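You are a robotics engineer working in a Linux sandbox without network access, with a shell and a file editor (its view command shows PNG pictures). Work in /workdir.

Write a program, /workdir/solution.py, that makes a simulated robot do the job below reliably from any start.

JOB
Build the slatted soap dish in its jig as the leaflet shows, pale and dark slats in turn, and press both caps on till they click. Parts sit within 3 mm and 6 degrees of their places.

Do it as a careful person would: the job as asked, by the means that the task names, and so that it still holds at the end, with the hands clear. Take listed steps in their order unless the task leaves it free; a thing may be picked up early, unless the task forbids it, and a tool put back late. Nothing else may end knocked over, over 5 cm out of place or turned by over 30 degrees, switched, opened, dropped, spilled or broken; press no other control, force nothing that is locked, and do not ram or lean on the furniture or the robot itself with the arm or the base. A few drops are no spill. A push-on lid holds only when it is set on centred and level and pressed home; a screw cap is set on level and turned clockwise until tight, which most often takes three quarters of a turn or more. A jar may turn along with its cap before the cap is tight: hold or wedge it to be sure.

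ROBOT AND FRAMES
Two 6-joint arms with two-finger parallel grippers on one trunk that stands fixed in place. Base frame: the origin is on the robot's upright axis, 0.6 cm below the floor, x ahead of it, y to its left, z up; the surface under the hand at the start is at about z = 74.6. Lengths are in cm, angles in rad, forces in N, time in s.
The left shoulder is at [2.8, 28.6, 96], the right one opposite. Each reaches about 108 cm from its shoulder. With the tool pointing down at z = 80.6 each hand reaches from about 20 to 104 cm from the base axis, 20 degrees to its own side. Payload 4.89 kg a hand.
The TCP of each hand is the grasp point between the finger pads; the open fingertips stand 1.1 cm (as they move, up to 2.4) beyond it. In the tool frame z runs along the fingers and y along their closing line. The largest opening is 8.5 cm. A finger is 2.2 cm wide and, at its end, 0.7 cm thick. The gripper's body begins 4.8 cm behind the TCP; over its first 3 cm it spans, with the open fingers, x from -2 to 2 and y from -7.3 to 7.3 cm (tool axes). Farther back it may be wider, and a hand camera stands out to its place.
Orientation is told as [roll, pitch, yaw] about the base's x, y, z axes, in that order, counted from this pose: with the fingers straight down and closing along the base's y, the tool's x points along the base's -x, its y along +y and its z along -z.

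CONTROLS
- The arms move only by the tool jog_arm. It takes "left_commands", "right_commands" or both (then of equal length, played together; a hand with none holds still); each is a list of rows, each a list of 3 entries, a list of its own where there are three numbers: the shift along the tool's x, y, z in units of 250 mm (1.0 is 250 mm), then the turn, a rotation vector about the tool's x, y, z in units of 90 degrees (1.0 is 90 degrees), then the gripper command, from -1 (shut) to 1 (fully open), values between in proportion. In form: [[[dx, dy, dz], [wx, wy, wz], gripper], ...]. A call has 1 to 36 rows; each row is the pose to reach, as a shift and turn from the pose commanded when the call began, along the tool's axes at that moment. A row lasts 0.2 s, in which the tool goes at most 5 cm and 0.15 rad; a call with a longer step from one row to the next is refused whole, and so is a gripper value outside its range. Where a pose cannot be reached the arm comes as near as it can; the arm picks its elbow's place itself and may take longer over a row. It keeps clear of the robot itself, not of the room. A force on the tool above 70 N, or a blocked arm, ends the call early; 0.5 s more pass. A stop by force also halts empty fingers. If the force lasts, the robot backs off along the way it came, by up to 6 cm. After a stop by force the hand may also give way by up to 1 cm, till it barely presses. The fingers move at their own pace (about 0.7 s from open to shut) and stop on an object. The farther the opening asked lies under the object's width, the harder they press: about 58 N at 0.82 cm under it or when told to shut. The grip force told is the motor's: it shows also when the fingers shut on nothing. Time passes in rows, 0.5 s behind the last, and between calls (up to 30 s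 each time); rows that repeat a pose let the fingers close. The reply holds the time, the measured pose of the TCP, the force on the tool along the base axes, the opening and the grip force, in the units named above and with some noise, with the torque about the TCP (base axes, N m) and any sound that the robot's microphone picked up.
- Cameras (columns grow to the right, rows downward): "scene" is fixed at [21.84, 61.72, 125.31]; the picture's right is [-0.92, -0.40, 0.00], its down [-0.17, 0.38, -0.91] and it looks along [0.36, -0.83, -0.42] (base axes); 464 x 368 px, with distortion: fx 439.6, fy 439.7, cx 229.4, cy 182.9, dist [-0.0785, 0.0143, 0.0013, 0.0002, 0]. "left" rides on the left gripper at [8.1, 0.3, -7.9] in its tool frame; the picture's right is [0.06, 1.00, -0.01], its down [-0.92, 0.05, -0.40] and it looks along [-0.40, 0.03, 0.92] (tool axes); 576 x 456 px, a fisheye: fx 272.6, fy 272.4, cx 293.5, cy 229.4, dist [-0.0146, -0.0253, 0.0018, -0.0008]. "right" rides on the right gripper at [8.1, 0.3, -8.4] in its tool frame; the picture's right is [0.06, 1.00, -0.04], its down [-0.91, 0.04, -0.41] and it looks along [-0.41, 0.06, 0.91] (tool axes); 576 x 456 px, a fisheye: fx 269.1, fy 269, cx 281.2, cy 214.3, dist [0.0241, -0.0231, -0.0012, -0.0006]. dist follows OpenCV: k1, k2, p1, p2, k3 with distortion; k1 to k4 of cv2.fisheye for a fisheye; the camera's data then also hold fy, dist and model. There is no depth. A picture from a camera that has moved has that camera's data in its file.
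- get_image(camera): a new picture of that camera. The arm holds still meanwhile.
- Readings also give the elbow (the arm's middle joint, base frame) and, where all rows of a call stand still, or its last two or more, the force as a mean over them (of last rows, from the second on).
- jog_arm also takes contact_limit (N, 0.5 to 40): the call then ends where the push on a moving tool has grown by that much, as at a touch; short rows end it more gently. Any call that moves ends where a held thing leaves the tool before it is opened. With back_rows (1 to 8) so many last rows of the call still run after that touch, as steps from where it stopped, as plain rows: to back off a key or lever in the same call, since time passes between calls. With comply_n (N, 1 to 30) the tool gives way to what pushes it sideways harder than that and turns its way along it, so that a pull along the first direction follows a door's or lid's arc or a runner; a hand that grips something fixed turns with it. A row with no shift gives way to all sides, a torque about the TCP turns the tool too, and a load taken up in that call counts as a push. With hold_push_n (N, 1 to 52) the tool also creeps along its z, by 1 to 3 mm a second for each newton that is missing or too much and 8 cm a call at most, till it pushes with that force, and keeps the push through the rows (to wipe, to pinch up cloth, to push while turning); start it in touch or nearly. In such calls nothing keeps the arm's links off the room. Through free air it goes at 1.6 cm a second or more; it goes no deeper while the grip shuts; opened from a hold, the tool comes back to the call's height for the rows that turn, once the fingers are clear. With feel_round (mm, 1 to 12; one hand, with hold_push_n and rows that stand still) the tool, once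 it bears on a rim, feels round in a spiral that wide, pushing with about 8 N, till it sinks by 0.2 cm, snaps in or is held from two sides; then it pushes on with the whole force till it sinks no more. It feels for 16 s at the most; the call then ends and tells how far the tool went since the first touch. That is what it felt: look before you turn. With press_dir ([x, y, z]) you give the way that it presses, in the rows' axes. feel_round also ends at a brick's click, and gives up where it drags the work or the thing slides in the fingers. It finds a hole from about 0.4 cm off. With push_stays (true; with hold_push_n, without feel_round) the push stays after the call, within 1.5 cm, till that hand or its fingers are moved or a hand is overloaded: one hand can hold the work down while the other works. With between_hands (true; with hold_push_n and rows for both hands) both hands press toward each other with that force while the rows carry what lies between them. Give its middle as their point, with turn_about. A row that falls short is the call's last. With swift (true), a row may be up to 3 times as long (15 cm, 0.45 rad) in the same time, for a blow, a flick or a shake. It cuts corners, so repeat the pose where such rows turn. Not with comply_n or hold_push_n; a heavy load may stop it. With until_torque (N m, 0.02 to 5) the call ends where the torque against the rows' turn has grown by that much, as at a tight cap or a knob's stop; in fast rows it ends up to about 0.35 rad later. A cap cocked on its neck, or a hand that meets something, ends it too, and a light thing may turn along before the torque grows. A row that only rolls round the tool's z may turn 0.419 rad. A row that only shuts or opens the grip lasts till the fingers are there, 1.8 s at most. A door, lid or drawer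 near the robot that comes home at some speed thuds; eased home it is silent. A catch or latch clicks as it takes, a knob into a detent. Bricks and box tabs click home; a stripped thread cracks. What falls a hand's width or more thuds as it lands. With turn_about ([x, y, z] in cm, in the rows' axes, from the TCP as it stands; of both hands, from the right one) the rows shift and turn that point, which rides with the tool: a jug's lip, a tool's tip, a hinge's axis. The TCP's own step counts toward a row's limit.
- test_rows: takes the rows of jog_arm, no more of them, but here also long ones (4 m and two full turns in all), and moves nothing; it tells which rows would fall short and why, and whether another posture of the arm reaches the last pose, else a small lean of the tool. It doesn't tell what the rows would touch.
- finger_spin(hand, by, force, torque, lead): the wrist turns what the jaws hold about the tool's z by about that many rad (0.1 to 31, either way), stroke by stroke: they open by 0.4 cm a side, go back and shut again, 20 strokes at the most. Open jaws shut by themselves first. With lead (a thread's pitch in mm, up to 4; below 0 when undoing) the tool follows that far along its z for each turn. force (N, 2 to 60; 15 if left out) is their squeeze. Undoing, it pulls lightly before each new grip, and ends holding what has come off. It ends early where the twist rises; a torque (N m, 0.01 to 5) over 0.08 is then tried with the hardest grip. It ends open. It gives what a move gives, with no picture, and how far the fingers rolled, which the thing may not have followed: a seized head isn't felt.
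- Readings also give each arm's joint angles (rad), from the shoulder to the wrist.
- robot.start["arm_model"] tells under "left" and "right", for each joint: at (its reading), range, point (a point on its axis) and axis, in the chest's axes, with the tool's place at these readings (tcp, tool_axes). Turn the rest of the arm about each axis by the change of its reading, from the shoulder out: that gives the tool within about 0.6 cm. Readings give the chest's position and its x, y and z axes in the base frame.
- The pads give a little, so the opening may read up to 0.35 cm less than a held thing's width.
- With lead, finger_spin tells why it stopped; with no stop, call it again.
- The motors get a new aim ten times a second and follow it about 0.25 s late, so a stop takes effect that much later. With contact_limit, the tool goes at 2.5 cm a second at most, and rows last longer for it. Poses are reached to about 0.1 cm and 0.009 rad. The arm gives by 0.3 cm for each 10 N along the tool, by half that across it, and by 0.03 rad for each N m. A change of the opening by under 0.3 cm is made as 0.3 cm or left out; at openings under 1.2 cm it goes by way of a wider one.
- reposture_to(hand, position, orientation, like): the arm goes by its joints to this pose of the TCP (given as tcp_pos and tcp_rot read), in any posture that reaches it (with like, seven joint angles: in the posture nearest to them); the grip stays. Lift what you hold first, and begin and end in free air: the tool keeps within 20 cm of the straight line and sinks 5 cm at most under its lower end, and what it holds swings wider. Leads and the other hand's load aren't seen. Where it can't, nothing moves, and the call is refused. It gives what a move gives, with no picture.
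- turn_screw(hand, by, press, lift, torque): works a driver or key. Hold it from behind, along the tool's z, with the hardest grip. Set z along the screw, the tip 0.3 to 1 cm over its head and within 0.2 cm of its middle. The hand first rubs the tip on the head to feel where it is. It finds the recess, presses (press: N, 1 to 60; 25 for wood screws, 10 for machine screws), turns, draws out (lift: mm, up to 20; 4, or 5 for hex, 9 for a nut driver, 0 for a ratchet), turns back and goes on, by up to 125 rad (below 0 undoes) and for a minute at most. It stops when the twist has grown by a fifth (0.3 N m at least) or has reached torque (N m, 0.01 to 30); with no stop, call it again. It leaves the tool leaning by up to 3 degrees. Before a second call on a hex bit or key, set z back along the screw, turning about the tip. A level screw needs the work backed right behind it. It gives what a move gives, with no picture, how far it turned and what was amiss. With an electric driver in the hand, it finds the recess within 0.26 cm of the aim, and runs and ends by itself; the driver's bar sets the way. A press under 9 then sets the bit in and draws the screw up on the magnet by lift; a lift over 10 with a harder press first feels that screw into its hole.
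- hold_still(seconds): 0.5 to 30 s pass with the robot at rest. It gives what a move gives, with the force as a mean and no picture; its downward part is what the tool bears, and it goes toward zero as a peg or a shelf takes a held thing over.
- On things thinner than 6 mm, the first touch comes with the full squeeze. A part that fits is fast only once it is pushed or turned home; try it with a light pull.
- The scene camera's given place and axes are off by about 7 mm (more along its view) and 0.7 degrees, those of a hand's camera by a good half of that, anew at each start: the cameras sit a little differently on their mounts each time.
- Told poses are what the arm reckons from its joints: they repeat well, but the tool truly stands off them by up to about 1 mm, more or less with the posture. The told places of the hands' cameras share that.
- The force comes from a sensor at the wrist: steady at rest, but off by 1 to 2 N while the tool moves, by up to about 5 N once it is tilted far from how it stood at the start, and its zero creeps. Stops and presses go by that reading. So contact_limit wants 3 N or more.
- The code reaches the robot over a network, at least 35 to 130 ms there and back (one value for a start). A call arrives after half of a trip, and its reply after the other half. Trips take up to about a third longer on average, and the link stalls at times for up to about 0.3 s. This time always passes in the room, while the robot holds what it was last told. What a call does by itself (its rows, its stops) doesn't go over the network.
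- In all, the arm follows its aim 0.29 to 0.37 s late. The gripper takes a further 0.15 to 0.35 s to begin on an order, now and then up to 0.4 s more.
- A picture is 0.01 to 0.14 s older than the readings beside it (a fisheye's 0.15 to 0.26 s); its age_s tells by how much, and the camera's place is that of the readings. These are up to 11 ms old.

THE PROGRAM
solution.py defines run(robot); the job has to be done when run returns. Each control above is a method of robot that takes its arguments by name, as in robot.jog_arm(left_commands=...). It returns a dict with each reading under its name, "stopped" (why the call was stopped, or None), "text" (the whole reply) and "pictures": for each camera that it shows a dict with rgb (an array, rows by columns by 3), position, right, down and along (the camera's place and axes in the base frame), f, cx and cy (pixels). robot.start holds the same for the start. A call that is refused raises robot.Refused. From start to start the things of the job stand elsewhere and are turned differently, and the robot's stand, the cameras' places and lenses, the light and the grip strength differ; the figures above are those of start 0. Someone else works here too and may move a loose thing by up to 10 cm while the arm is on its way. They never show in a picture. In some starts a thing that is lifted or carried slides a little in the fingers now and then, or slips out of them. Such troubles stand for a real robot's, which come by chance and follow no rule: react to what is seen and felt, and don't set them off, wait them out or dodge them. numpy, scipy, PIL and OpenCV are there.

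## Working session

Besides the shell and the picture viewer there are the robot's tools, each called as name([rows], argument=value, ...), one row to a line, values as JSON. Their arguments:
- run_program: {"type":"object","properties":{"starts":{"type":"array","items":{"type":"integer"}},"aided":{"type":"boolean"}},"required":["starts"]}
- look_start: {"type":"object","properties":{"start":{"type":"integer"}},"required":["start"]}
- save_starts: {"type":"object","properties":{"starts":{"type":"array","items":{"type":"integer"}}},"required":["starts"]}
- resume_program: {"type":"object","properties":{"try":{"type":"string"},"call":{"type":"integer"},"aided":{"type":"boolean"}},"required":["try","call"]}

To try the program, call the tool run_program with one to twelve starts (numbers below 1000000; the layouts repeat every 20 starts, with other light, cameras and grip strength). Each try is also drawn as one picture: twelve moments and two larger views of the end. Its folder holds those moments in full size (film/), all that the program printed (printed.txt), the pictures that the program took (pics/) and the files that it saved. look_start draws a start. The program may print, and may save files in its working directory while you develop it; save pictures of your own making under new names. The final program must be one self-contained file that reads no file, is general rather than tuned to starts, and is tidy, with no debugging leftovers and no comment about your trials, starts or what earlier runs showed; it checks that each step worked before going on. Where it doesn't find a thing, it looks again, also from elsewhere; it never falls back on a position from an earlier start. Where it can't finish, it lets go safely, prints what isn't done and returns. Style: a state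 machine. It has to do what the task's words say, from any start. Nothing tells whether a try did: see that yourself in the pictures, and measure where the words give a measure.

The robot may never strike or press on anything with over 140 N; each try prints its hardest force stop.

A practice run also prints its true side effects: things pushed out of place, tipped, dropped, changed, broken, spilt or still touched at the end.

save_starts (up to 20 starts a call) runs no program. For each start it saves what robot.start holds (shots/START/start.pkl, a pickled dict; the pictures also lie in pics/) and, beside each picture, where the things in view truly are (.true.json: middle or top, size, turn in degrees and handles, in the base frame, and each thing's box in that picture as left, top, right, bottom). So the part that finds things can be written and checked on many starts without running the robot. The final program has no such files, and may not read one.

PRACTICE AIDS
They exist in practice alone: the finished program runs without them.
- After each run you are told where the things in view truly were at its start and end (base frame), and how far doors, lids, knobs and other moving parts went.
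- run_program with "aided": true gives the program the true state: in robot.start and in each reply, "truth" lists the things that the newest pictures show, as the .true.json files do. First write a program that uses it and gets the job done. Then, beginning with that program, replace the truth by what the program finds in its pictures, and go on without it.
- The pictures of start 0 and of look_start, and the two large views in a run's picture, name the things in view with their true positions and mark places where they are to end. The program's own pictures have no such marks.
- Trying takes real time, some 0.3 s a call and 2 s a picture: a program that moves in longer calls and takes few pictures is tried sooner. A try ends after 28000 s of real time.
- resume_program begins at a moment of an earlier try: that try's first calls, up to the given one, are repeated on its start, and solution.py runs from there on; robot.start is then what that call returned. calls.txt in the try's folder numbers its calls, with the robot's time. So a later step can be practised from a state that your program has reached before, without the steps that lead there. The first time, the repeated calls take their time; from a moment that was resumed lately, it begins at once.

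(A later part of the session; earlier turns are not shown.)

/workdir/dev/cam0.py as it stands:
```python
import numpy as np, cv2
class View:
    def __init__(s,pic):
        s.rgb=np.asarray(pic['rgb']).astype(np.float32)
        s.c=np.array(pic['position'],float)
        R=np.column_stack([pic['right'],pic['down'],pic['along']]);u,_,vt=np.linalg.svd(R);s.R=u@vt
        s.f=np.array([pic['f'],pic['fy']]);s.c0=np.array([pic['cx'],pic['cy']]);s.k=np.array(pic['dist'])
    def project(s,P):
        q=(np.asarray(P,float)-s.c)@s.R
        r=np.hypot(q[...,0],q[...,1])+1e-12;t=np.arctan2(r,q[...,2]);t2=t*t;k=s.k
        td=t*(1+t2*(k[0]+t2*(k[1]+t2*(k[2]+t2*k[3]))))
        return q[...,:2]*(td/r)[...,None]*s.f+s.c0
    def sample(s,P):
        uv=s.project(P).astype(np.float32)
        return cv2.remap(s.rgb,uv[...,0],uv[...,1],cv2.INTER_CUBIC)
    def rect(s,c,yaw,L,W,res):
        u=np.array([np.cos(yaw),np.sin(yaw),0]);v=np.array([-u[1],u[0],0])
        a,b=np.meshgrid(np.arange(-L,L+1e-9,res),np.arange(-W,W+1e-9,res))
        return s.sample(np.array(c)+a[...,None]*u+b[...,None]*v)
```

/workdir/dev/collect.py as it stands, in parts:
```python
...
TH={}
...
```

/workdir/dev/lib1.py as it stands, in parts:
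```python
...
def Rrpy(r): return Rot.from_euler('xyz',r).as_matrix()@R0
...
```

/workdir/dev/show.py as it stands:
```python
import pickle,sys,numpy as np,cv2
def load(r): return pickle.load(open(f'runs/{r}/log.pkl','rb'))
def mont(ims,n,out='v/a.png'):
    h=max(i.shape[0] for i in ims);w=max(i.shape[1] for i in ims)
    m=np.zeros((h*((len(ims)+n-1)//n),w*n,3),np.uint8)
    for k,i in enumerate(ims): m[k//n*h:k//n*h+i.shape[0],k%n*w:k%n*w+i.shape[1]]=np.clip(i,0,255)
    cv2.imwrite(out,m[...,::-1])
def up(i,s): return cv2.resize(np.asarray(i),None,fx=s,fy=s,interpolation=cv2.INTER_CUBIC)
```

```bash
cd /workdir; d=$(ls -d runs/* | tail -1); python - $d <<'E'
import sys;sys.path.insert(0,'dev')
from cam0 import *
from show import *
from lib1 import Rrpy
import os
O=pickle.load(open(sys.argv[1]+'/o.pkl','rb'));ims=[]
for k,(pic,p,R,op) in enumerate(O):
    lo,hi=(-8,8) if k<2 else (-5,13)
    a,b=np.meshgrid(np.arange(lo,hi,1/35),np.arange(-16,3,1/35))
    im=View(pic).sample(p+a[...,None]*R[:,1 if k<2 else 0]+b[...,None]*R[:,2])
    im=255*(im.clip(0,255)/255)**0.55
    im[::35,::3]=(255,0,0);im[::3,::35]=(255,0,0);im[16*35]=(0,0,255);im[:,-lo*35]=(0,0,255)
    ims.append(im)
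mont(ims,3)
C=[]
for s in os.listdir('shots'):
    d=pickle.load(open(f'shots/{s}/start.pkl','rb'))
    for h in('left','right'):
        R=Rrpy(d[h+'_tcp_rot']);q=d['pictures'][h]
        C.append([*R.T@(q['position']-d[h+'_tcp_pos']),*R.T@q['along'],q['f'],q['cx'],q['cy'],q['age_s'],*q['rgb'].shape[:2],q['model']=='fisheye'])
print(np.round(np.min(C,0),2),np.round(np.max(C,0),2))
E
```

```text
[ 7.510e+00 -6.400e-01 -8.400e+00 -5.100e-01 -7.000e-02  8.600e-01
  2.404e+02  2.707e+02  2.143e+02  1.500e-01  4.560e+02  5.760e+02
  1.000e+00] [ 8.830e+00  6.100e-01 -7.610e+00 -3.500e-01  7.000e-02  9.400e-01
  2.921e+02  3.053e+02  2.417e+02  2.600e-01  4.560e+02  5.760e+02
  1.000e+00]
```

View /workdir/v/a.png

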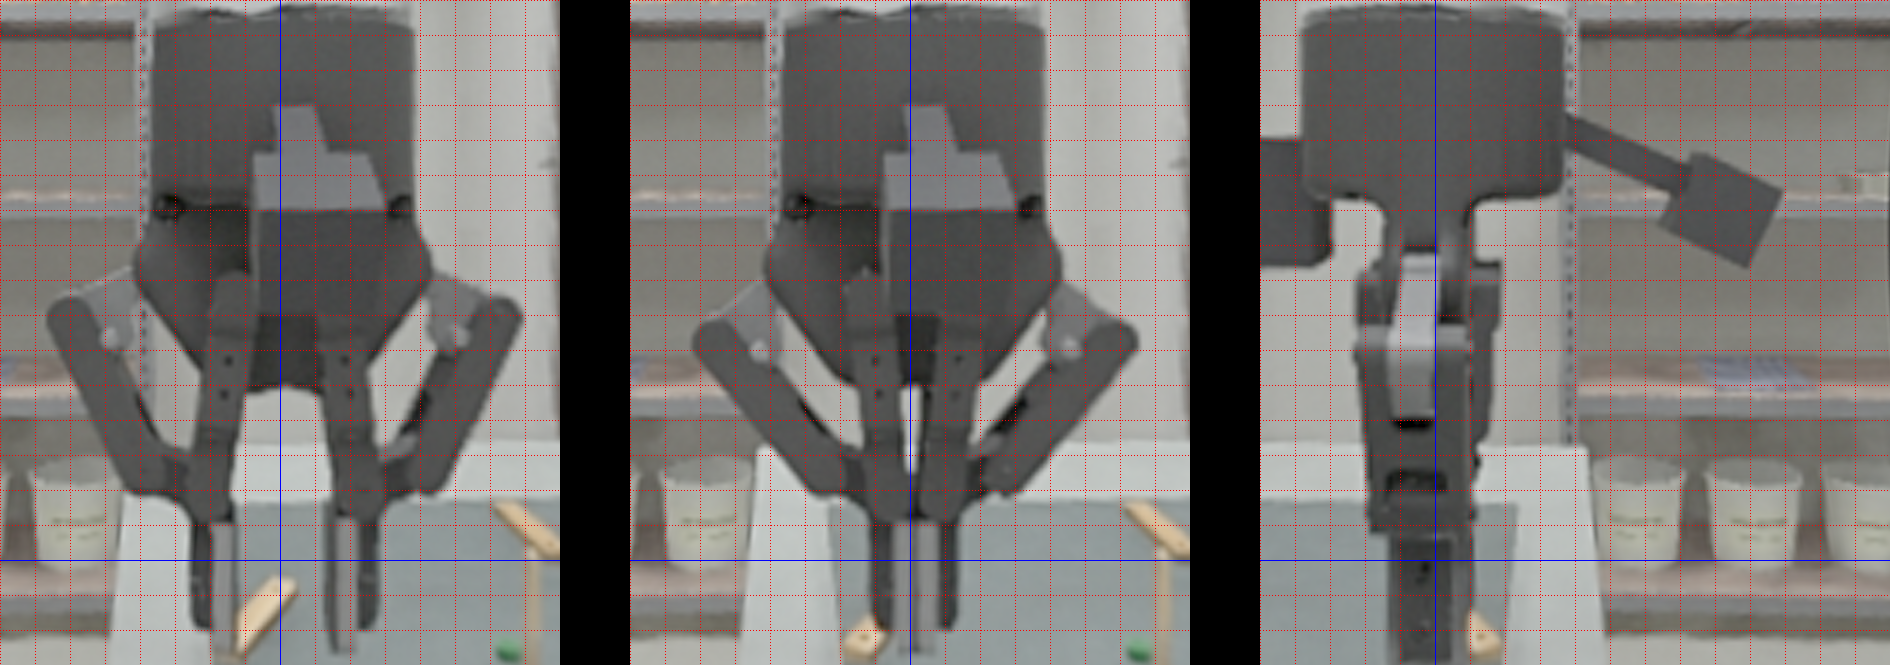

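```bash
cd /workdir
cat > dev/t2.py <<'E'
import sys;sys.path.insert(0,'dev')
from cam0 import *
from show import *
import collections
D=collections.defaultdict(list)
for s in range(10):
    L=load(f'006_start{s}');TH=L['things']
    J=[t for t in TH if t['name']=='dowelled slat'][0];a=np.radians(J['yaw']);u=np.array([np.cos(a),np.sin(a),0]);v=np.array([-u[1],u[0],0]);c=np.array(J['centre'][:2]+[J['foot_top_z'][0]-0.58])
    lf=[t for t in TH if 'leaflet' in t['name']]
    if lf: print(s,'leaflet',np.round([(lf[0]['centre']-c)@v,(lf[0]['centre']-c)@u],1),lf[0]['yaw']-J['yaw'],lf[0]['size'],J['size'][0]/11*17)
    for sh in L['shots']:
        V=View(sh['pic']);V.rgb=cv2.GaussianBlur(V.rgb,(0,0),0.7)
        def col(P):
            P=np.array(P).reshape(1,-1,3);uv=V.project(P)[0];ok=(uv[:,1]>10)&(uv[:,1]<255)&(np.hypot(*(uv-V.c0).T)<220)
            if ok.sum()<1: return None
            return np.log(np.median(V.sample(P)[0][ok],0)+4)
        B=col([c+i*u+j*v for i in range(-36,37,2) for j in range(-14,15,2)])
        f=lambda q:[q[1]-B[1],q[0]-q[1]-B[0]+B[1],q[2]-q[1]-B[2]+B[1]]
        m=V.rgb[10:260,100:480].reshape(-1,3);m=np.log(m+4);md=np.median(m-m[:,1:2],0)+np.median(m[:,1])
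        D['median'].append(f(md));D['boardabs'].append([np.exp(B[1]),B[0]-B[1],B[2]-B[1]])
        q=col([c+i*u-19*v for i in range(-36,37,2)])
        if q is not None: D['table'].append(f(q))
        for t in TH:
            p=np.array(t['centre'])+[0,0,t['size'][2]/2];n=t['name']
            if n=='spacer bead': P=[p+[0.58*np.cos(k),0.58*np.sin(k),0] for k in range(12)]
            elif n=='dowelled slat': P=[c+[0,0,1.3]+i*u-1.9*v for i in range(-5,6)];n='jig'
            elif 'soap' in n: continue
            else: P=[p]
            if n in('spacer bead','dowel cap'):
                g=[col(np.array(P)+[i,j,0]) for i in(-.5,-.25,0,.25,.5) for j in(-.5,-.25,0,.25,.5)];g=[x for x in g if x is not None]
                q=max(g,key=(lambda x:x[1]*2-x[0]) if n[0]=='s' else (lambda x:x[1])) if len(g)==25 else None
            else: q=col(P)
            if q is not None: D[n].append(f(q))
np.set_printoptions(precision=2,suppress=True,linewidth=200)
for k,v in D.items(): print(k,len(v),*np.percentile(v,[0.5,5,50,95,99.5],axis=0).T)
E
python dev/t2.py
```

```text
0 leaflet [30.9 -4.9] 4.0 [42.0, 19.3, 26.5] 16.69090909090909
1 leaflet [30.7  1.8] 4.0 [42.0, 19.3, 26.5] 15.763636363636364
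3 leaflet [29.5  9.4] -2.0 [42.0, 19.3, 26.5] 16.536363636363635
4 leaflet [32.1 -5.4] -11.0 [42.0, 19.3, 26.5] 16.227272727272727
7 leaflet [32. -1.] -3.0 [42.0, 19.3, 26.5] 16.536363636363635
9 leaflet [28.6  5.1] -1.0 [42.0, 19.3, 26.5] 16.845454545454547
median 257 [-0.02 -0.01  0.02  0.3   0.43] [-0.01 -0.    0.01  0.08  0.11] [-0.03 -0.02  0.    0.01  0.02]
boardabs 257 [ 88.34  98.83 113.36 131.47 139.65] [-0.19 -0.18 -0.07  0.    0.01] [-0.12 -0.11 -0.03  0.01  0.06]
table 179 [0.25 0.32 0.44 0.58 0.64] [0.03 0.04 0.07 0.09 0.09] [-0.07 -0.03 -0.    0.01  0.02]
spacer bead 760 [-0.05  0.03  0.21  0.36  0.44] [-0.57 -0.52 -0.39 -0.24 -0.1 ] [-0.5  -0.45 -0.36 -0.24 -0.1 ]
pale slat 178 [0.09 0.21 0.37 0.56 0.64] [0.13 0.2  0.28 0.32 0.34] [-0.43 -0.41 -0.28 -0.2  -0.11]
dark slat 190 [-0.59 -0.48 -0.28 -0.07  0.08] [0.13 0.25 0.32 0.39 0.42] [-0.26 -0.24 -0.11 -0.04 -0.02]
dowel cap 182 [0.62 0.64 0.73 0.82 0.85] [-0.    0.02  0.08  0.14  0.18] [-0.02 -0.01  0.01  0.08  0.1 ]
jig 201 [0.06 0.33 0.45 0.52 0.55] [0.19 0.21 0.24 0.3  0.31] [-0.34 -0.33 -0.26 -0.2  -0.18]
```

```bash
cd /workdir; python - <<'E'
import sys;sys.path.insert(0,'dev')
from cam0 import *
from show import *
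ims=[]
for r in('007_start34','007_start33'):
    S=load(r)['shots']
    for tag,name,k in(('grip','dowel cap',0),('held','dowel cap',0),('grip','spacer bead',0),('held','spacer bead',0)):
        sh=[s for s in S if s['tag']==tag and s.get('name')==name][k]
        V=View(sh['pic']);u,v=V.project(sh['p']+sh['R'][:,2]*1.9).astype(int)
        ims.append(up(sh['pic']['rgb'][v-52:v+33,u-30:u+30],6)*1.3)
mont(ims,4)
E
```

```text
(no output)
```

View /workdir/v/a.png

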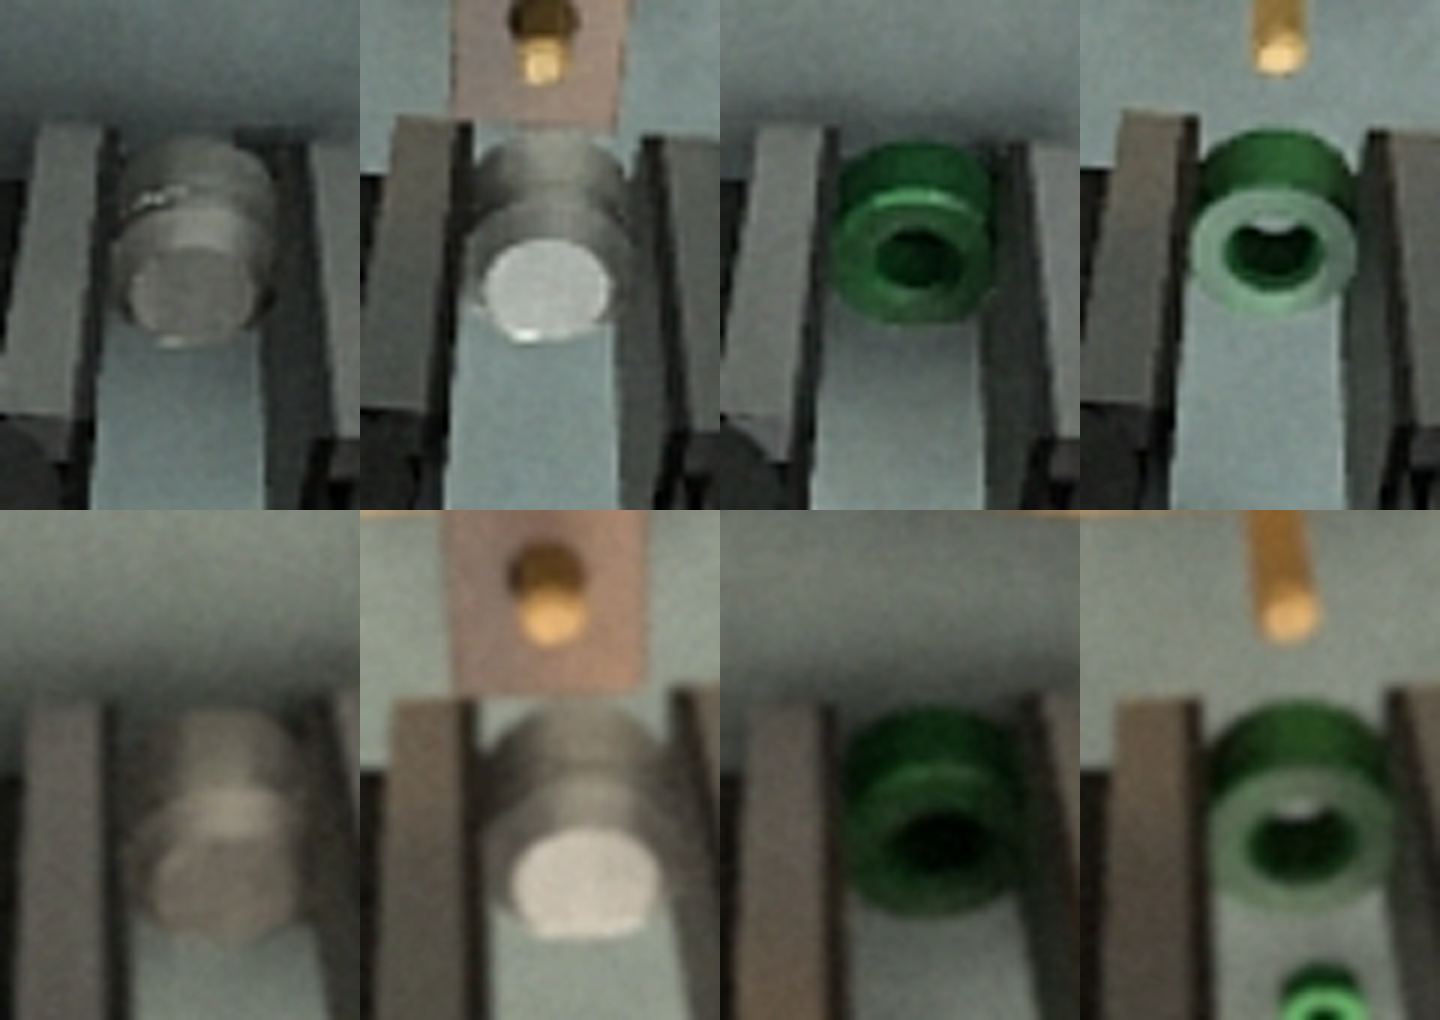

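```bash
cd /workdir; mkdir -p src; cat > src/a_shapes.py <<'E'
"""Builds the slatted soap dish in its jig, as a state machine.

The right hand builds.  It finds the jig, calibrates its camera on it and then,
for each step of the leaflet, finds a part, takes it, measures it between the
fingers, threads it on the dowels and looks whether it sits.  A part that lies
awkwardly is first laid on a free spot of the board, by the left hand if the
right one cannot reach it.  Lengths are in cm, angles in rad, forces in N.
"""
import copy
import itertools
from dataclasses import dataclass, replace
from enum import Enum, auto

import cv2
import numpy as np
from scipy.spatial.transform import Rotation

# ---------------------------------------------------------------- the kit

BEAD, PALE, DARK, CAP = "bead", "pale slat", "dark slat", "cap"
SLATS = (PALE, DARK)

# Nominal sizes.  The kit's own scale is measured on the jig.
SIZE = {BEAD: (1.6, 1.6, 0.9), PALE: (11.0, 2.0, 1.0), DARK: (11.0, 2.0, 1.0),
        CAP: (1.6, 1.6, 1.35)}
BOARD_SIZE = (34.0, 84.0, 0.9)
JIG_SIZE = (5.8, 14.8, 1.3)
BASE_TOP = 1.6          # top of the dowelled slat over the board
DOWEL_TOP = 10.07
DOWEL_OFFSET = 4.0
DOWEL_RADIUS = 0.3
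SLAT_HOLE, BEAD_HOLE = 0.375, 0.44
CAP_FLAT, CAP_BEVEL = 0.6, 0.3

# The leaflet: each step's part and its dowel (0 for both).
LEAFLET = [(BEAD, 1), (BEAD, -1), (PALE, 0), (BEAD, 1), (BEAD, -1), (DARK, 0)] * 2
LEAFLET += [(CAP, 1), (CAP, -1)]

# ---------------------------------------------------------------- geometry

UP = np.array([0.0, 0.0, 1.0])


def turn(vector):
    return cv2.Rodrigues(np.asarray(vector, float))[0]


def turn_z(angle):
    return turn([0.0, 0.0, angle])


def unit(vector):
    return vector / (np.linalg.norm(vector, axis=-1, keepdims=True) + 1e-12)


def wrap(angle):
    return (angle + np.pi) % (2 * np.pi) - np.pi


def apart(a, b):
    """The distance of two points as seen from above."""
    return float(np.hypot(a[0] - b[0], a[1] - b[1]))


def bearing(vector):
    return float(np.arctan2(vector[1], vector[0]))


@dataclass(eq=False)
class Body:
    """A box, or a cylinder about its z axis; half holds half its sizes."""
    kind: str
    pos: np.ndarray
    rot: np.ndarray
    half: np.ndarray

    @property
    def is_round(self):
        return self.kind in (BEAD, CAP, "dowel")

    @property
    def tilt(self):
        return float(np.arccos(np.clip(self.rot[2, 2], -1, 1)))

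    def local(self, points):
        return (points - self.pos) @ self.rot

    def world(self, points):
        return self.pos + np.asarray(points) @ self.rot.T

    def corners(self):
        return self.world(np.array(list(itertools.product((-1, 1), repeat=3))) * self.half)

    def extent(self, direction):
        """How far the body reaches from its middle along a direction."""
        along = np.abs(direction @ self.rot)
        if self.is_round:
            return float(self.half[0] * np.hypot(*along[:2]) + self.half[2] * along[2])
        return float(along @ self.half)

    def distance(self, points):
        """The signed distance of points from the surface."""
        q = np.abs(self.local(points))
        if self.is_round:
            q = np.stack([np.hypot(q[..., 0], q[..., 1]), q[..., 2]], -1) - self.half[1:]
        else:
            q = q - self.half
        return np.linalg.norm(np.maximum(q, 0), axis=-1) + np.minimum(q.max(-1), 0)


class Jig:
    """The jig and its board.  The origin lies on the board under the jig's middle,
    with x away from the robot and y along the dowels' line."""

    def __init__(self, pos, yaw, scale, shifts=(0, 0, 0, 0)):
        self.pos, self.yaw, self.scale = np.array(pos, float), yaw, scale
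        self.rot = turn_z(yaw)
        self.shifts = np.array(shifts, float)   # the dowels' play: x and y of each

    def local(self, points):
        return (points - self.pos) @ self.rot

    def world(self, points):
        return self.pos + np.asarray(points, float) @ self.rot.T

    def height(self, level):
        return self.pos[2] + level * self.scale

    def block(self, kind, size, foot, y=0.0):
        middle = np.array([0.0, y, foot + size[2] / 2]) * self.scale
        return Body(kind, self.world(middle), self.rot, np.array(size) * self.scale / 2)

    def board(self):
        return self.block("board", BOARD_SIZE, -BOARD_SIZE[2])

    def frame(self):
        return self.block("jig", JIG_SIZE, 0.0)

    def stack(self, level):
        return self.block("stack", (SIZE[DARK][1], SIZE[DARK][0], level), 0.0)

    def dowel(self, side, foot=0.0):
        size = (2 * DOWEL_RADIUS, 2 * DOWEL_RADIUS, DOWEL_TOP - foot)
        body = self.block("dowel", size, foot, side * DOWEL_OFFSET)
        body.pos = body.pos + self.rot[:, :2] @ (self.shifts[:2] if side > 0 else self.shifts[2:])
        return body

    def ground(self, pos):
        """The height of the board, or of the table beside it, under a point."""
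        board = self.board()
        on_board = np.all(np.abs(board.local(pos)[:2]) < board.half[:2] + 0.1)
        return self.height(0.0 if on_board else -BOARD_SIZE[2])

    def part(self, kind, pos, rot):
        return Body(kind, np.array(pos, float), rot, np.array(SIZE[kind]) * self.scale / 2)


E
cat > src/b_vision.py <<'E'
# ---------------------------------------------------------------- pictures

ANY = np.zeros(3)                       # edge cues: the colour that ends at an edge
WOOD = np.array([1.0, 0.0, -1.0])
BRIGHT_WOOD = np.array([1.0, 0.0, -0.4])
CONTRAST = np.array([[0.33, 0.34, 0.33], [1.0, -1.0, 0.0], [0.5, 0.5, -1.0]])


class View:
    """A hand camera's picture, in neutral colours, with its fisheye geometry."""

    def __init__(self, picture, fingertips):
        rgb = np.asarray(picture["rgb"], np.float32)
        rows, columns = rgb.shape[:2]
        middle = np.log(rgb[:rows * 5 // 9:3, columns // 5:-columns // 5:3] + 4).reshape(-1, 3)
        self.rgb = rgb / np.exp(np.median(middle - middle[:, 1:2], axis=0))
        self.grey = float(np.exp(np.median(middle[:, 1])))
        self.eye = np.array(picture["position"], float)
        u, _, v = np.linalg.svd(np.column_stack([picture[k] for k in ("right", "down", "along")]))
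        self.axes = u @ v
        self.focal = np.array([picture["f"], picture.get("fy", picture["f"])])
        self.centre = np.array([picture["cx"], picture["cy"]])
        self.lens = np.append(np.asarray(picture["dist"], float)[::-1], 1.0)
        self.finger_row = self.project(fingertips)[:, 1].min() - 12

    def corrected(self, mount):
        """This view from a camera that is shifted and turned in its own axes."""
        view = copy.copy(self)
        view.eye = self.eye + self.axes @ mount[:3]
        view.axes = self.axes @ turn(mount[3:])
        return view

    def project(self, points):
        q = (points - self.eye) @ self.axes
        radius = np.hypot(q[..., 0], q[..., 1]) + 1e-9
        angle = np.minimum(np.arctan2(radius, q[..., 2]), 1.3)
        bent = angle * np.polyval(self.lens, angle ** 2)
        return self.centre + self.focal * q[..., :2] * (bent / radius)[..., None]

    def shows(self, pixels, by_fingers=False):
        """Which pixels lie in the picture and, unless by_fingers, clear of the gripper."""
        rows, columns = self.rgb.shape[:2]
        u, v = pixels[..., 0], pixels[..., 1]
        in_circle = np.linalg.norm((pixels - self.centre) / self.focal, axis=-1) < 0.97
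        last_row = rows - 4 if by_fingers else self.finger_row
        return in_circle & (u > 3) & (u < columns - 4) & (v > 3) & (v < last_row)

    def sample(self, pixels):
        grid = np.asarray(pixels, np.float32).reshape(len(pixels), -1, 2)
        colours = cv2.remap(self.rgb, grid, None, cv2.INTER_LINEAR, borderMode=cv2.BORDER_REPLICATE)
        return colours.reshape(pixels.shape[:-1] + (3,))

    def colours(self, points):
        return self.sample(self.project(points))

    def onto(self, points, z):
        """Where the lines of sight through points meet a height."""
        rays = points - self.eye
        return self.eye + rays * ((z - self.eye[2]) / np.minimum(rays[..., 2:], -0.5))


def greenness(rgb):
    return np.log((rgb[..., 1] + 6) / (np.maximum(rgb[..., 0], rgb[..., 2]) + 6))


def woodiness(rgb):
    red, green, blue = np.moveaxis(np.log(rgb + 6), -1, 0)
    return np.minimum(red - blue, 2.2 * (red - green))


# ---------------------------------------------------------------- fitting shapes to edges
# An outline is a list of edges, each (points, tangents, which are visible, cue).


def rim(radius, middle, count=24):
    angles = np.arange(count) * 2 * np.pi / count
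    spokes = np.column_stack([np.cos(angles), np.sin(angles), np.zeros(count)])
    return middle + radius * spokes, spokes[:, [1, 0, 2]] * [-1, 1, 0], spokes


def line(start, end, count):
    start, end = np.array(start, float), np.array(end, float)
    shares = (np.arange(count)[:, None] + 1) / (count + 1)
    return start + shares * (end - start), np.tile(unit(end - start), (count, 1))


def rectangle(half, spacing, cue):
    """The edges of a box's upper face; spacing counts in parts of its longer side."""
    corners = np.array([[1, -1, 1], [1, 1, 1], [-1, 1, 1], [-1, -1, 1], [1, -1, 1]]) * half
    counts = [round(half[k % 2 - 2 if k % 2 == 0 else 0] / half[:2].max() / spacing) for k in range(4)]
    return [(*line(corners[k], corners[k + 1], counts[k]), True, cue) for k in range(4)]


def flanks(radius, low, high, eye, count, cue):
    """The two lines along which a cylinder's side turns away from the eye."""
    away = np.hypot(eye[0], eye[1])
    edges = []
    for side in (1, -1):
        angle = bearing(eye) + side * np.arccos(min(radius / away, 1.0))
        foot = radius * np.array([np.cos(angle), np.sin(angle), 0.0])
        ends = [foot + low * UP, foot + high * UP][::side]
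        edges.append((*line(*ends, count), away > 0.25 * abs(eye[2]), cue))
    return edges


def round_outline(part, eye):
    radius, height = part.half[0], part.half[2]
    scale = 2 * radius / SIZE[part.kind][0]
    edges = flanks(radius, -height, height, eye, 2, ANY)
    for end in (1, -1):
        face_seen = end * eye[2] > height
        bevelled = part.kind == CAP and end > 0
        level = height - CAP_BEVEL * scale if bevelled else end * height
        points, tangents, spokes = rim(radius, level * UP)
        facing = spokes @ eye - radius
        if bevelled:
            seen = facing + 0.5 * max(eye[2], 0) > 0
        else:
            seen = face_seen | (facing > 0)
        edges.append((points, tangents, seen, ANY))
        inner = (CAP_FLAT if bevelled else BEAD_HOLE) * scale
        edges.append((*rim(inner, end * height * UP)[:2], end * unit(eye)[2] > 0.3, ANY))
    return edges


def slat_outline(part):
    if part.tilt > 1.2:     # on its edge, the narrow face is uppermost
        onto_edge = turn([-np.pi / 2 * np.sign(part.rot[2, 1]), 0, 0]).T
        return [(points @ onto_edge, tangents @ onto_edge, seen, cue)
                for points, tangents, seen, cue in rectangle(part.half[[0, 2, 1]], 1 / 33, ANY)]
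    scale = 2 * part.half[0] / SIZE[part.kind][0]
    holes = [rim(SLAT_HOLE * scale, np.array([side * DOWEL_OFFSET * scale, 0, part.half[2]]), 14)
             for side in (1, -1)]
    return rectangle(part.half, 1 / 33, ANY) + [(*hole[:2], True, ANY) for hole in holes]


def dowel_outline(dowel, eye):
    radius, top = dowel.half[0], dowel.half[2]
    points, tangents, spokes = rim(0.62 * radius, top * UP)
    far = spokes @ unit(eye * [1, 1, 0]) < -0.6
    return flanks(radius, -top, top - 0.15, eye, 14, WOOD) + [(points, tangents, far, BRIGHT_WOOD)]


def outline(body, eye):
    if body.kind == "jig":
        return rectangle(body.half, 1 / 30, BRIGHT_WOOD)
    if body.kind == "dowel":
        return dowel_outline(body, eye)
    return round_outline(body, eye) if body.is_round else slat_outline(body)


def trace(bodies, view, by_fingers=False):
    """The bodies' outlines in a view: pixels, outward normals, visibility and cues."""
    points, ahead, seen, cues = [], [], [], []
    for body in bodies:
        for edge, tangents, visible, cue in outline(body, body.local(view.eye)):
            points.append(body.world(edge))
            ahead.append(body.world(edge + 0.02 * tangents))
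            seen.append(np.broadcast_to(visible, len(edge)))
            cues.append(np.broadcast_to(cue, edge.shape))
    pixels = view.project(np.vstack(points))
    normals = unit(view.project(np.vstack(ahead)) - pixels)[:, ::-1] * [-1, 1]
    return pixels, normals, np.concatenate(seen) & view.shows(pixels, by_fingers), np.vstack(cues)


def find_edges(view, pixels, normals, cues, reach):
    """For each pixel, the offset along its normal to the likeliest edge, and its clarity."""
    offsets = np.arange(-reach - 1.5, reach + 1.6, 0.5)
    across = pixels[:, None] + offsets[:, None] * normals[:, None]
    along = (normals[:, ::-1] * [1, -1])[:, None]
    profile = sum(view.sample(across + k * along) for k in (-1, 0, 1)) / 3
    fall = (profile[:, :-4] + profile[:, 1:-3] - profile[:, 3:-1] - profile[:, 4:]) / view.grey
    strength = np.where(cues.any(1)[:, None], np.einsum("nkc,nc->nk", fall, cues),
                        np.linalg.norm(fall @ CONTRAST.T, axis=-1))
    before, here, after = strength[:, :-2], strength[:, 1:-1], strength[:, 2:]
    offsets = offsets[3:-3]
    merit = here * (here >= before) * (here > after) / (1 + (offsets / reach) ** 2)
    best = np.arange(len(pixels)), merit.argmax(1)
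    bend = np.minimum(before[best] + after[best] - 2 * here[best], -1e-6)
    between = np.clip(0.25 * (before[best] - after[best]) / bend, -0.25, 0.25)
    return offsets[best[1]] + between, np.clip((merit[best] - 0.05) / 0.15, 0, 1)


def fit_edges(views, model, spread, reaches):
    """Finds the deviations x, each within about its spread, at which model(x, view) lies on
    the views' edges.  Returns them and the share of the outline that lies on an edge."""
    spread = np.array(spread, float)
    x, support = np.zeros(len(spread)), 0.0
    for reach in reaches:
        slopes, misses, weights = [], [], []
        for view in views:
            pixels, normals, seen, cues = model(x, view)
            moved = [model(x + step, view)[0] - pixels for step in 1e-3 * np.diag(spread)]
            slopes.append(np.einsum("knc,nc->nk", np.array(moved), normals)[seen] / 1e-3)
            miss, clarity = find_edges(view, pixels, normals, cues, reach)
            misses.append(miss[seen])
            weights.append(clarity[seen])
        slope, miss, clarity = np.vstack(slopes), np.concatenate(misses), np.concatenate(weights)
        if len(miss) < 10:
            return x, 0.0
        left, noise = miss, 0.2 + 0.15 * reach
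        for softness in (4, 2, 1, 1):
            weight = clarity / (noise ** 2 + (left / softness) ** 2) / 2
            step = np.linalg.solve(slope.T * weight @ slope + np.eye(len(x)),
                                   slope.T * weight @ miss - x / spread)
            left = miss - slope @ step
        x = x + step * spread
        support = float(np.mean(clarity / (1 + (left / 0.8) ** 4)))
    return x, support


def fit_jig(views, jig, known=False):
    """Fits the jig and the camera's true seat on its mount to views that are not corrected."""
    def jig_at(x):
        return Jig(jig.pos + x[6:9], jig.yaw + x[9], jig.scale + x[10], jig.shifts + x[11:])

    def model(x, view):
        trial = jig_at(x)
        bodies = [trial.frame(), trial.dowel(1, 6.0), trial.dowel(-1, 6.0)]
        return trace(bodies, view.corrected(x[:6]))

    freedom = np.array([1.5, 1.5, 1.5, 0.1, 0.05] + [0.05] * 4) * (0.01 if known else 1.0)
    x, support = fit_edges(views, model, [0.4] * 3 + [0.007] * 3 + list(freedom),
                           (14, 10, 6, 3, 2, 1.5, 1.5))
    return jig_at(x), x[:6], support


def fit_part(views, guess, shift=0.4, swing=0.2):
    """The pose near a guess at which a part best fits the views, and its support."""
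    def part_at(x):
        return replace(guess, pos=guess.pos + x[:3], rot=guess.rot @ turn([*x[3:], 0.0][:3]))

    spread = [shift] * 3 + [swing] * (2 if guess.is_round else 3)
    reaches = (3, 2, 1.5, 1.5) if guess.is_round else (7, 5, 3, 2, 1.5)
    x, support = fit_edges(views, lambda x, view: trace([part_at(x)], view), spread, reaches)
    return part_at(x), support


# ---------------------------------------------------------------- spotting things


class Plan:
    """A view as seen from straight above, on a level plane."""

    def __init__(self, view, middle, radius, pitch):
        self.view, self.pitch = view, pitch
        steps = np.arange(-radius, radius, pitch)
        self.points = middle + np.stack(np.broadcast_arrays(steps[:, None], steps, 0.0), -1)
        pixels = view.project(self.points)
        self.rgb = view.sample(pixels)
        self.seen = view.shows(pixels).astype(np.uint8)

    def cells(self, points):
        corner = self.points[0, 0]
        return (self.view.onto(points, corner[2]) - corner)[..., :2] / self.pitch

    def hide(self, body, margin):
        grown = replace(body, half=body.half + margin)
        hull = cv2.convexHull(np.round(self.cells(grown.corners())[:, ::-1]).astype(np.int32))
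        cv2.fillConvexPoly(self.seen, hull, 0)

    def shows(self, points):
        cells = np.round(self.cells(points)).astype(int)
        inside = np.all((cells >= 0) & (cells < len(self.seen)))
        return bool(inside and self.seen[cells[..., 0], cells[..., 1]].all())

    def patch(self, radius, yaw=0.0):
        """How far the cells of a kernel lie along and across a direction."""
        steps = np.arange(-round(radius / self.pitch), round(radius / self.pitch) + 1) * self.pitch
        x, y = steps[:, None], steps
        return np.abs(x * np.cos(yaw) + y * np.sin(yaw)), np.abs(y * np.cos(yaw) - x * np.sin(yaw))

    def peak(self, score):
        """The best score, and the middle of the cells about it that come near it."""
        cell = np.unravel_index(score.argmax(), score.shape)
        window = tuple(slice(max(k - 6, 0), k + 7) for k in cell)
        weight = np.maximum(score[window] - 0.85 * score[cell], 0) + 1e-9
        return float(score[cell]), np.average(self.points[window], (0, 1), np.dstack([weight] * 3))

    def near(self, pos, radius):
        return np.linalg.norm(self.points - pos, axis=-1) < radius


def mean_over(image, kernel, minus=None):
    weights = kernel / kernel.sum() - (0 if minus is None else minus / minus.sum())
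    return cv2.filter2D(image.astype(np.float32), -1, weights.astype(np.float32),
                        borderType=cv2.BORDER_CONSTANT)


def ramp(values, low, high):
    return np.clip((values - low) / (high - low), 0, 1)


def spot_jig(view, z):
    """The middle and yaw of a wooden slab of the jig's size with a dark inlay, or None."""
    plan = Plan(view, np.array([view.eye[0] + 15, view.eye[1], z]), 45, 0.25)
    wood = ramp(woodiness(plan.rgb), 0.2, 0.32) * plan.seen
    light = plan.rgb[..., 1] / view.grey
    best, found = 0.55, None
    for yaw in np.radians(np.arange(-90, 90, 3)):
        x, y = plan.patch(10, yaw)
        edge = np.maximum(x - JIG_SIZE[0] / 2, y - JIG_SIZE[1] / 2) + 0.15
        score = mean_over(wood, edge < 0, (edge > 0) & (edge < 1))
        score *= mean_over(light, (edge < -0.3) & (edge > -1.5), edge < -2.1) > 0.12
        if score.max() > best:
            best, pos = plan.peak(score)
            found = pos, yaw
    return found


def spot_beads(plan):
    distance = np.hypot(*plan.patch(1))
    score = mean_over(ramp(greenness(plan.rgb), 0.1, 0.22) * plan.seen, distance < 0.85)
    while score.max() > 0.33:
        pos = plan.peak(score)[1]
        score[plan.near(pos, 1.45)] = 0
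        yield BEAD, pos, 0.0


def spot_caps(plan, board_grey):
    """Round white spots that are brighter than all that lies about them."""
    white = np.log(cv2.GaussianBlur(plan.rgb.min(-1), (0, 0), 0.17 / plan.pitch) + 4)
    distance = np.hypot(*plan.patch(1.8))
    around = cv2.dilate(white, (np.abs(distance - 1.55) < 0.6 * plan.pitch).astype(np.uint8))
    score = (white - around) * plan.seen * (white > np.log(1.4 * board_grey))
    score *= woodiness(plan.rgb) < 0.22
    while score.max() > 0.06:
        pos = plan.peak(score)[1]
        score[plan.near(pos, 1.5)] = 0
        yield CAP, pos, 0.0


def spot_slats(plan, board_grey, scale):
    wood = np.where(plan.seen, ramp(woodiness(plan.rgb), 0.17, 0.28), 0.25)
    half_length = SIZE[PALE][0] * scale / 2
    yaws, scores = np.radians(np.arange(-90, 90, 4)), []
    for yaw in yaws:
        x, y = plan.patch(7, yaw)
        bar = (x < half_length) & (y < 0.8)
        border = (x < half_length + 0.8) & (y < 1.9) & ((x > half_length + 0.1) | (y > 1.3))
        scores.append(0.4 * mean_over(wood, bar) + 0.6 * mean_over(wood, bar, border))
    scores = np.array(scores)
    for _ in range(30):
        k = scores.max((1, 2)).argmax()
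        score, pos = plan.peak(scores[k])
        if score < 0.5:
            return
        scores[:, plan.near(pos, 1.5)] = 0
        x, y = np.moveaxis(np.abs((plan.points - pos) @ turn_z(yaws[k]))[..., :2], -1, 0)
        bar = (x < half_length) & (y < 0.7)
        if np.mean(wood[bar] > 0.5) > 0.5:
            light = np.percentile(plan.rgb[bar & (wood > 0.5), 1], 70)
            yield PALE if light > 1.06 * board_grey else DARK, pos, yaws[k]
            taken = (x < half_length + 0.8) & (y < 1.4)
            wood[taken] = scores[:, taken] = 0


def board_grey(view, jig):
    """How bright the bare board is in a view."""
    steps = itertools.product(np.arange(-14, 15, 1.5), np.arange(-37, 38, 1.5), [0.0])
    pixels = view.project(jig.world(list(steps)))
    pixels = pixels[view.shows(pixels)]
    return float(np.median(view.sample(pixels)[:, 1])) if len(pixels) > 20 else view.grey


def spot_parts(view, jig, fixtures, radius=24):
    """The loose parts in a view, laid flat on the ground, and the plan that shows them."""
    plan = Plan(view, np.array([*view.eye[:2], jig.pos[2] + 0.7]), radius, 0.15)
    board = jig.board()
    plan.seen[jig.local(plan.points)[..., 0] > board.half[0] + 1.5] = 0     # the leaflet's pictures
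    for body in fixtures:
        plan.hide(body, 0.2)
    grey, parts = board_grey(view, jig), []
    found = [*spot_beads(plan), *spot_caps(plan, grey), *spot_slats(plan, grey, jig.scale)]
    for kind, pos, yaw in found:
        part = jig.part(kind, pos, turn_z(yaw))
        ground = jig.ground(pos)
        part.pos = view.onto(pos, ground + (1.8 if kind == CAP else 1.2) * part.half[2])
        part.pos[2] = ground + part.half[2]
        parts.append(part)
    return parts, plan


E
cat > dev/common.py <<'E'
import sys,time;sys.path.insert(0,'dev')
from show import *
exec(open('src/a_shapes.py').read()+open('src/b_vision.py').read(),sys.modules[__name__].__dict__)
np.set_printoptions(precision=3,suppress=True,linewidth=200)
def mkview(sh):
    return View(sh['pic'],sh['p']+np.array([[1.1,y,2.4] for y in(-3,0,3)])@sh['R'].T)
def draw(view,bodies,sc=4,pad=12,fingers=False,gain=1.0):
    px,n,seen,_=trace(bodies,view,fingers)
    lo=np.maximum(px.min(0).astype(int)-pad,0);hi=px.max(0).astype(int)+pad
    im=up(view.rgb[lo[1]:hi[1],lo[0]:hi[0]]*gain,sc).clip(0,255).astype(np.uint8).copy()
    for p,m in zip(px[seen],n[seen]):
        q=(p-lo+0.5)*sc-0.5
        cv2.circle(im,tuple(np.round(q*16).astype(int)),14,(255,0,255),-1,cv2.LINE_AA,4)
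    return im
E
cat > dev/t3.py <<'E'
from common import *
CAL={}
for s in range(10):
    L=load(f'006_start{s}');S=L['shots'];J=[t for t in L['things'] if 'board' in t['name']][0]
    sc=J['size'][0]/84;true=np.array(J['centre'][:2]+[J['foot_top_z'][0]+0.9*sc])
    t=time.time();r=spot_jig(mkview(S[0]),76.3)
    V=[mkview(x) for x in S if x['tag']=='jig']
    r2=spot_jig(V[0],76.3);t1=time.time()
    jig,m,sup=fit_jig(V,Jig(r2[0]-[0,0,1.3],r2[1],0.97))
    _,ml,supl=fit_jig([mkview(x) for x in S if x['tag']=='jigleft'],jig,True)
    print(s,(r[0]-true)[:2].round(1),(r2[0]-true)[:2].round(1),jig.pos-true,f"yaw {np.degrees(jig.yaw)-J['yaw']-90:.2f} sc {jig.scale/sc:.4f}",jig.shifts,m,f'{sup:.2f} {supl:.2f} {t1-t:.1f}s {time.time()-t1:.1f}s')
    CAL[s]=(jig,m,ml)
pickle.dump(CAL,open('dev/cal.pkl','wb'))
mont([draw(v.corrected(m),[jig.frame(),jig.dowel(1,6),jig.dowel(-1,6)],3) for v in V[:6]],3)
E
cd /workdir; PYTHONPATH=dev python dev/t3.py
```

```text
Traceback (most recent call last):
  File "/workdir/dev/t3.py", line 1, in <module>
    from common import *
  File "/workdir/dev/common.py", line 2, in <module>
    from show import *
  File "/workdir/dev/show.py", line 1, in <module>
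    import pickle,sys,numpy as np,cv2
ModuleNotFoundError: No module named 'cv2'
```

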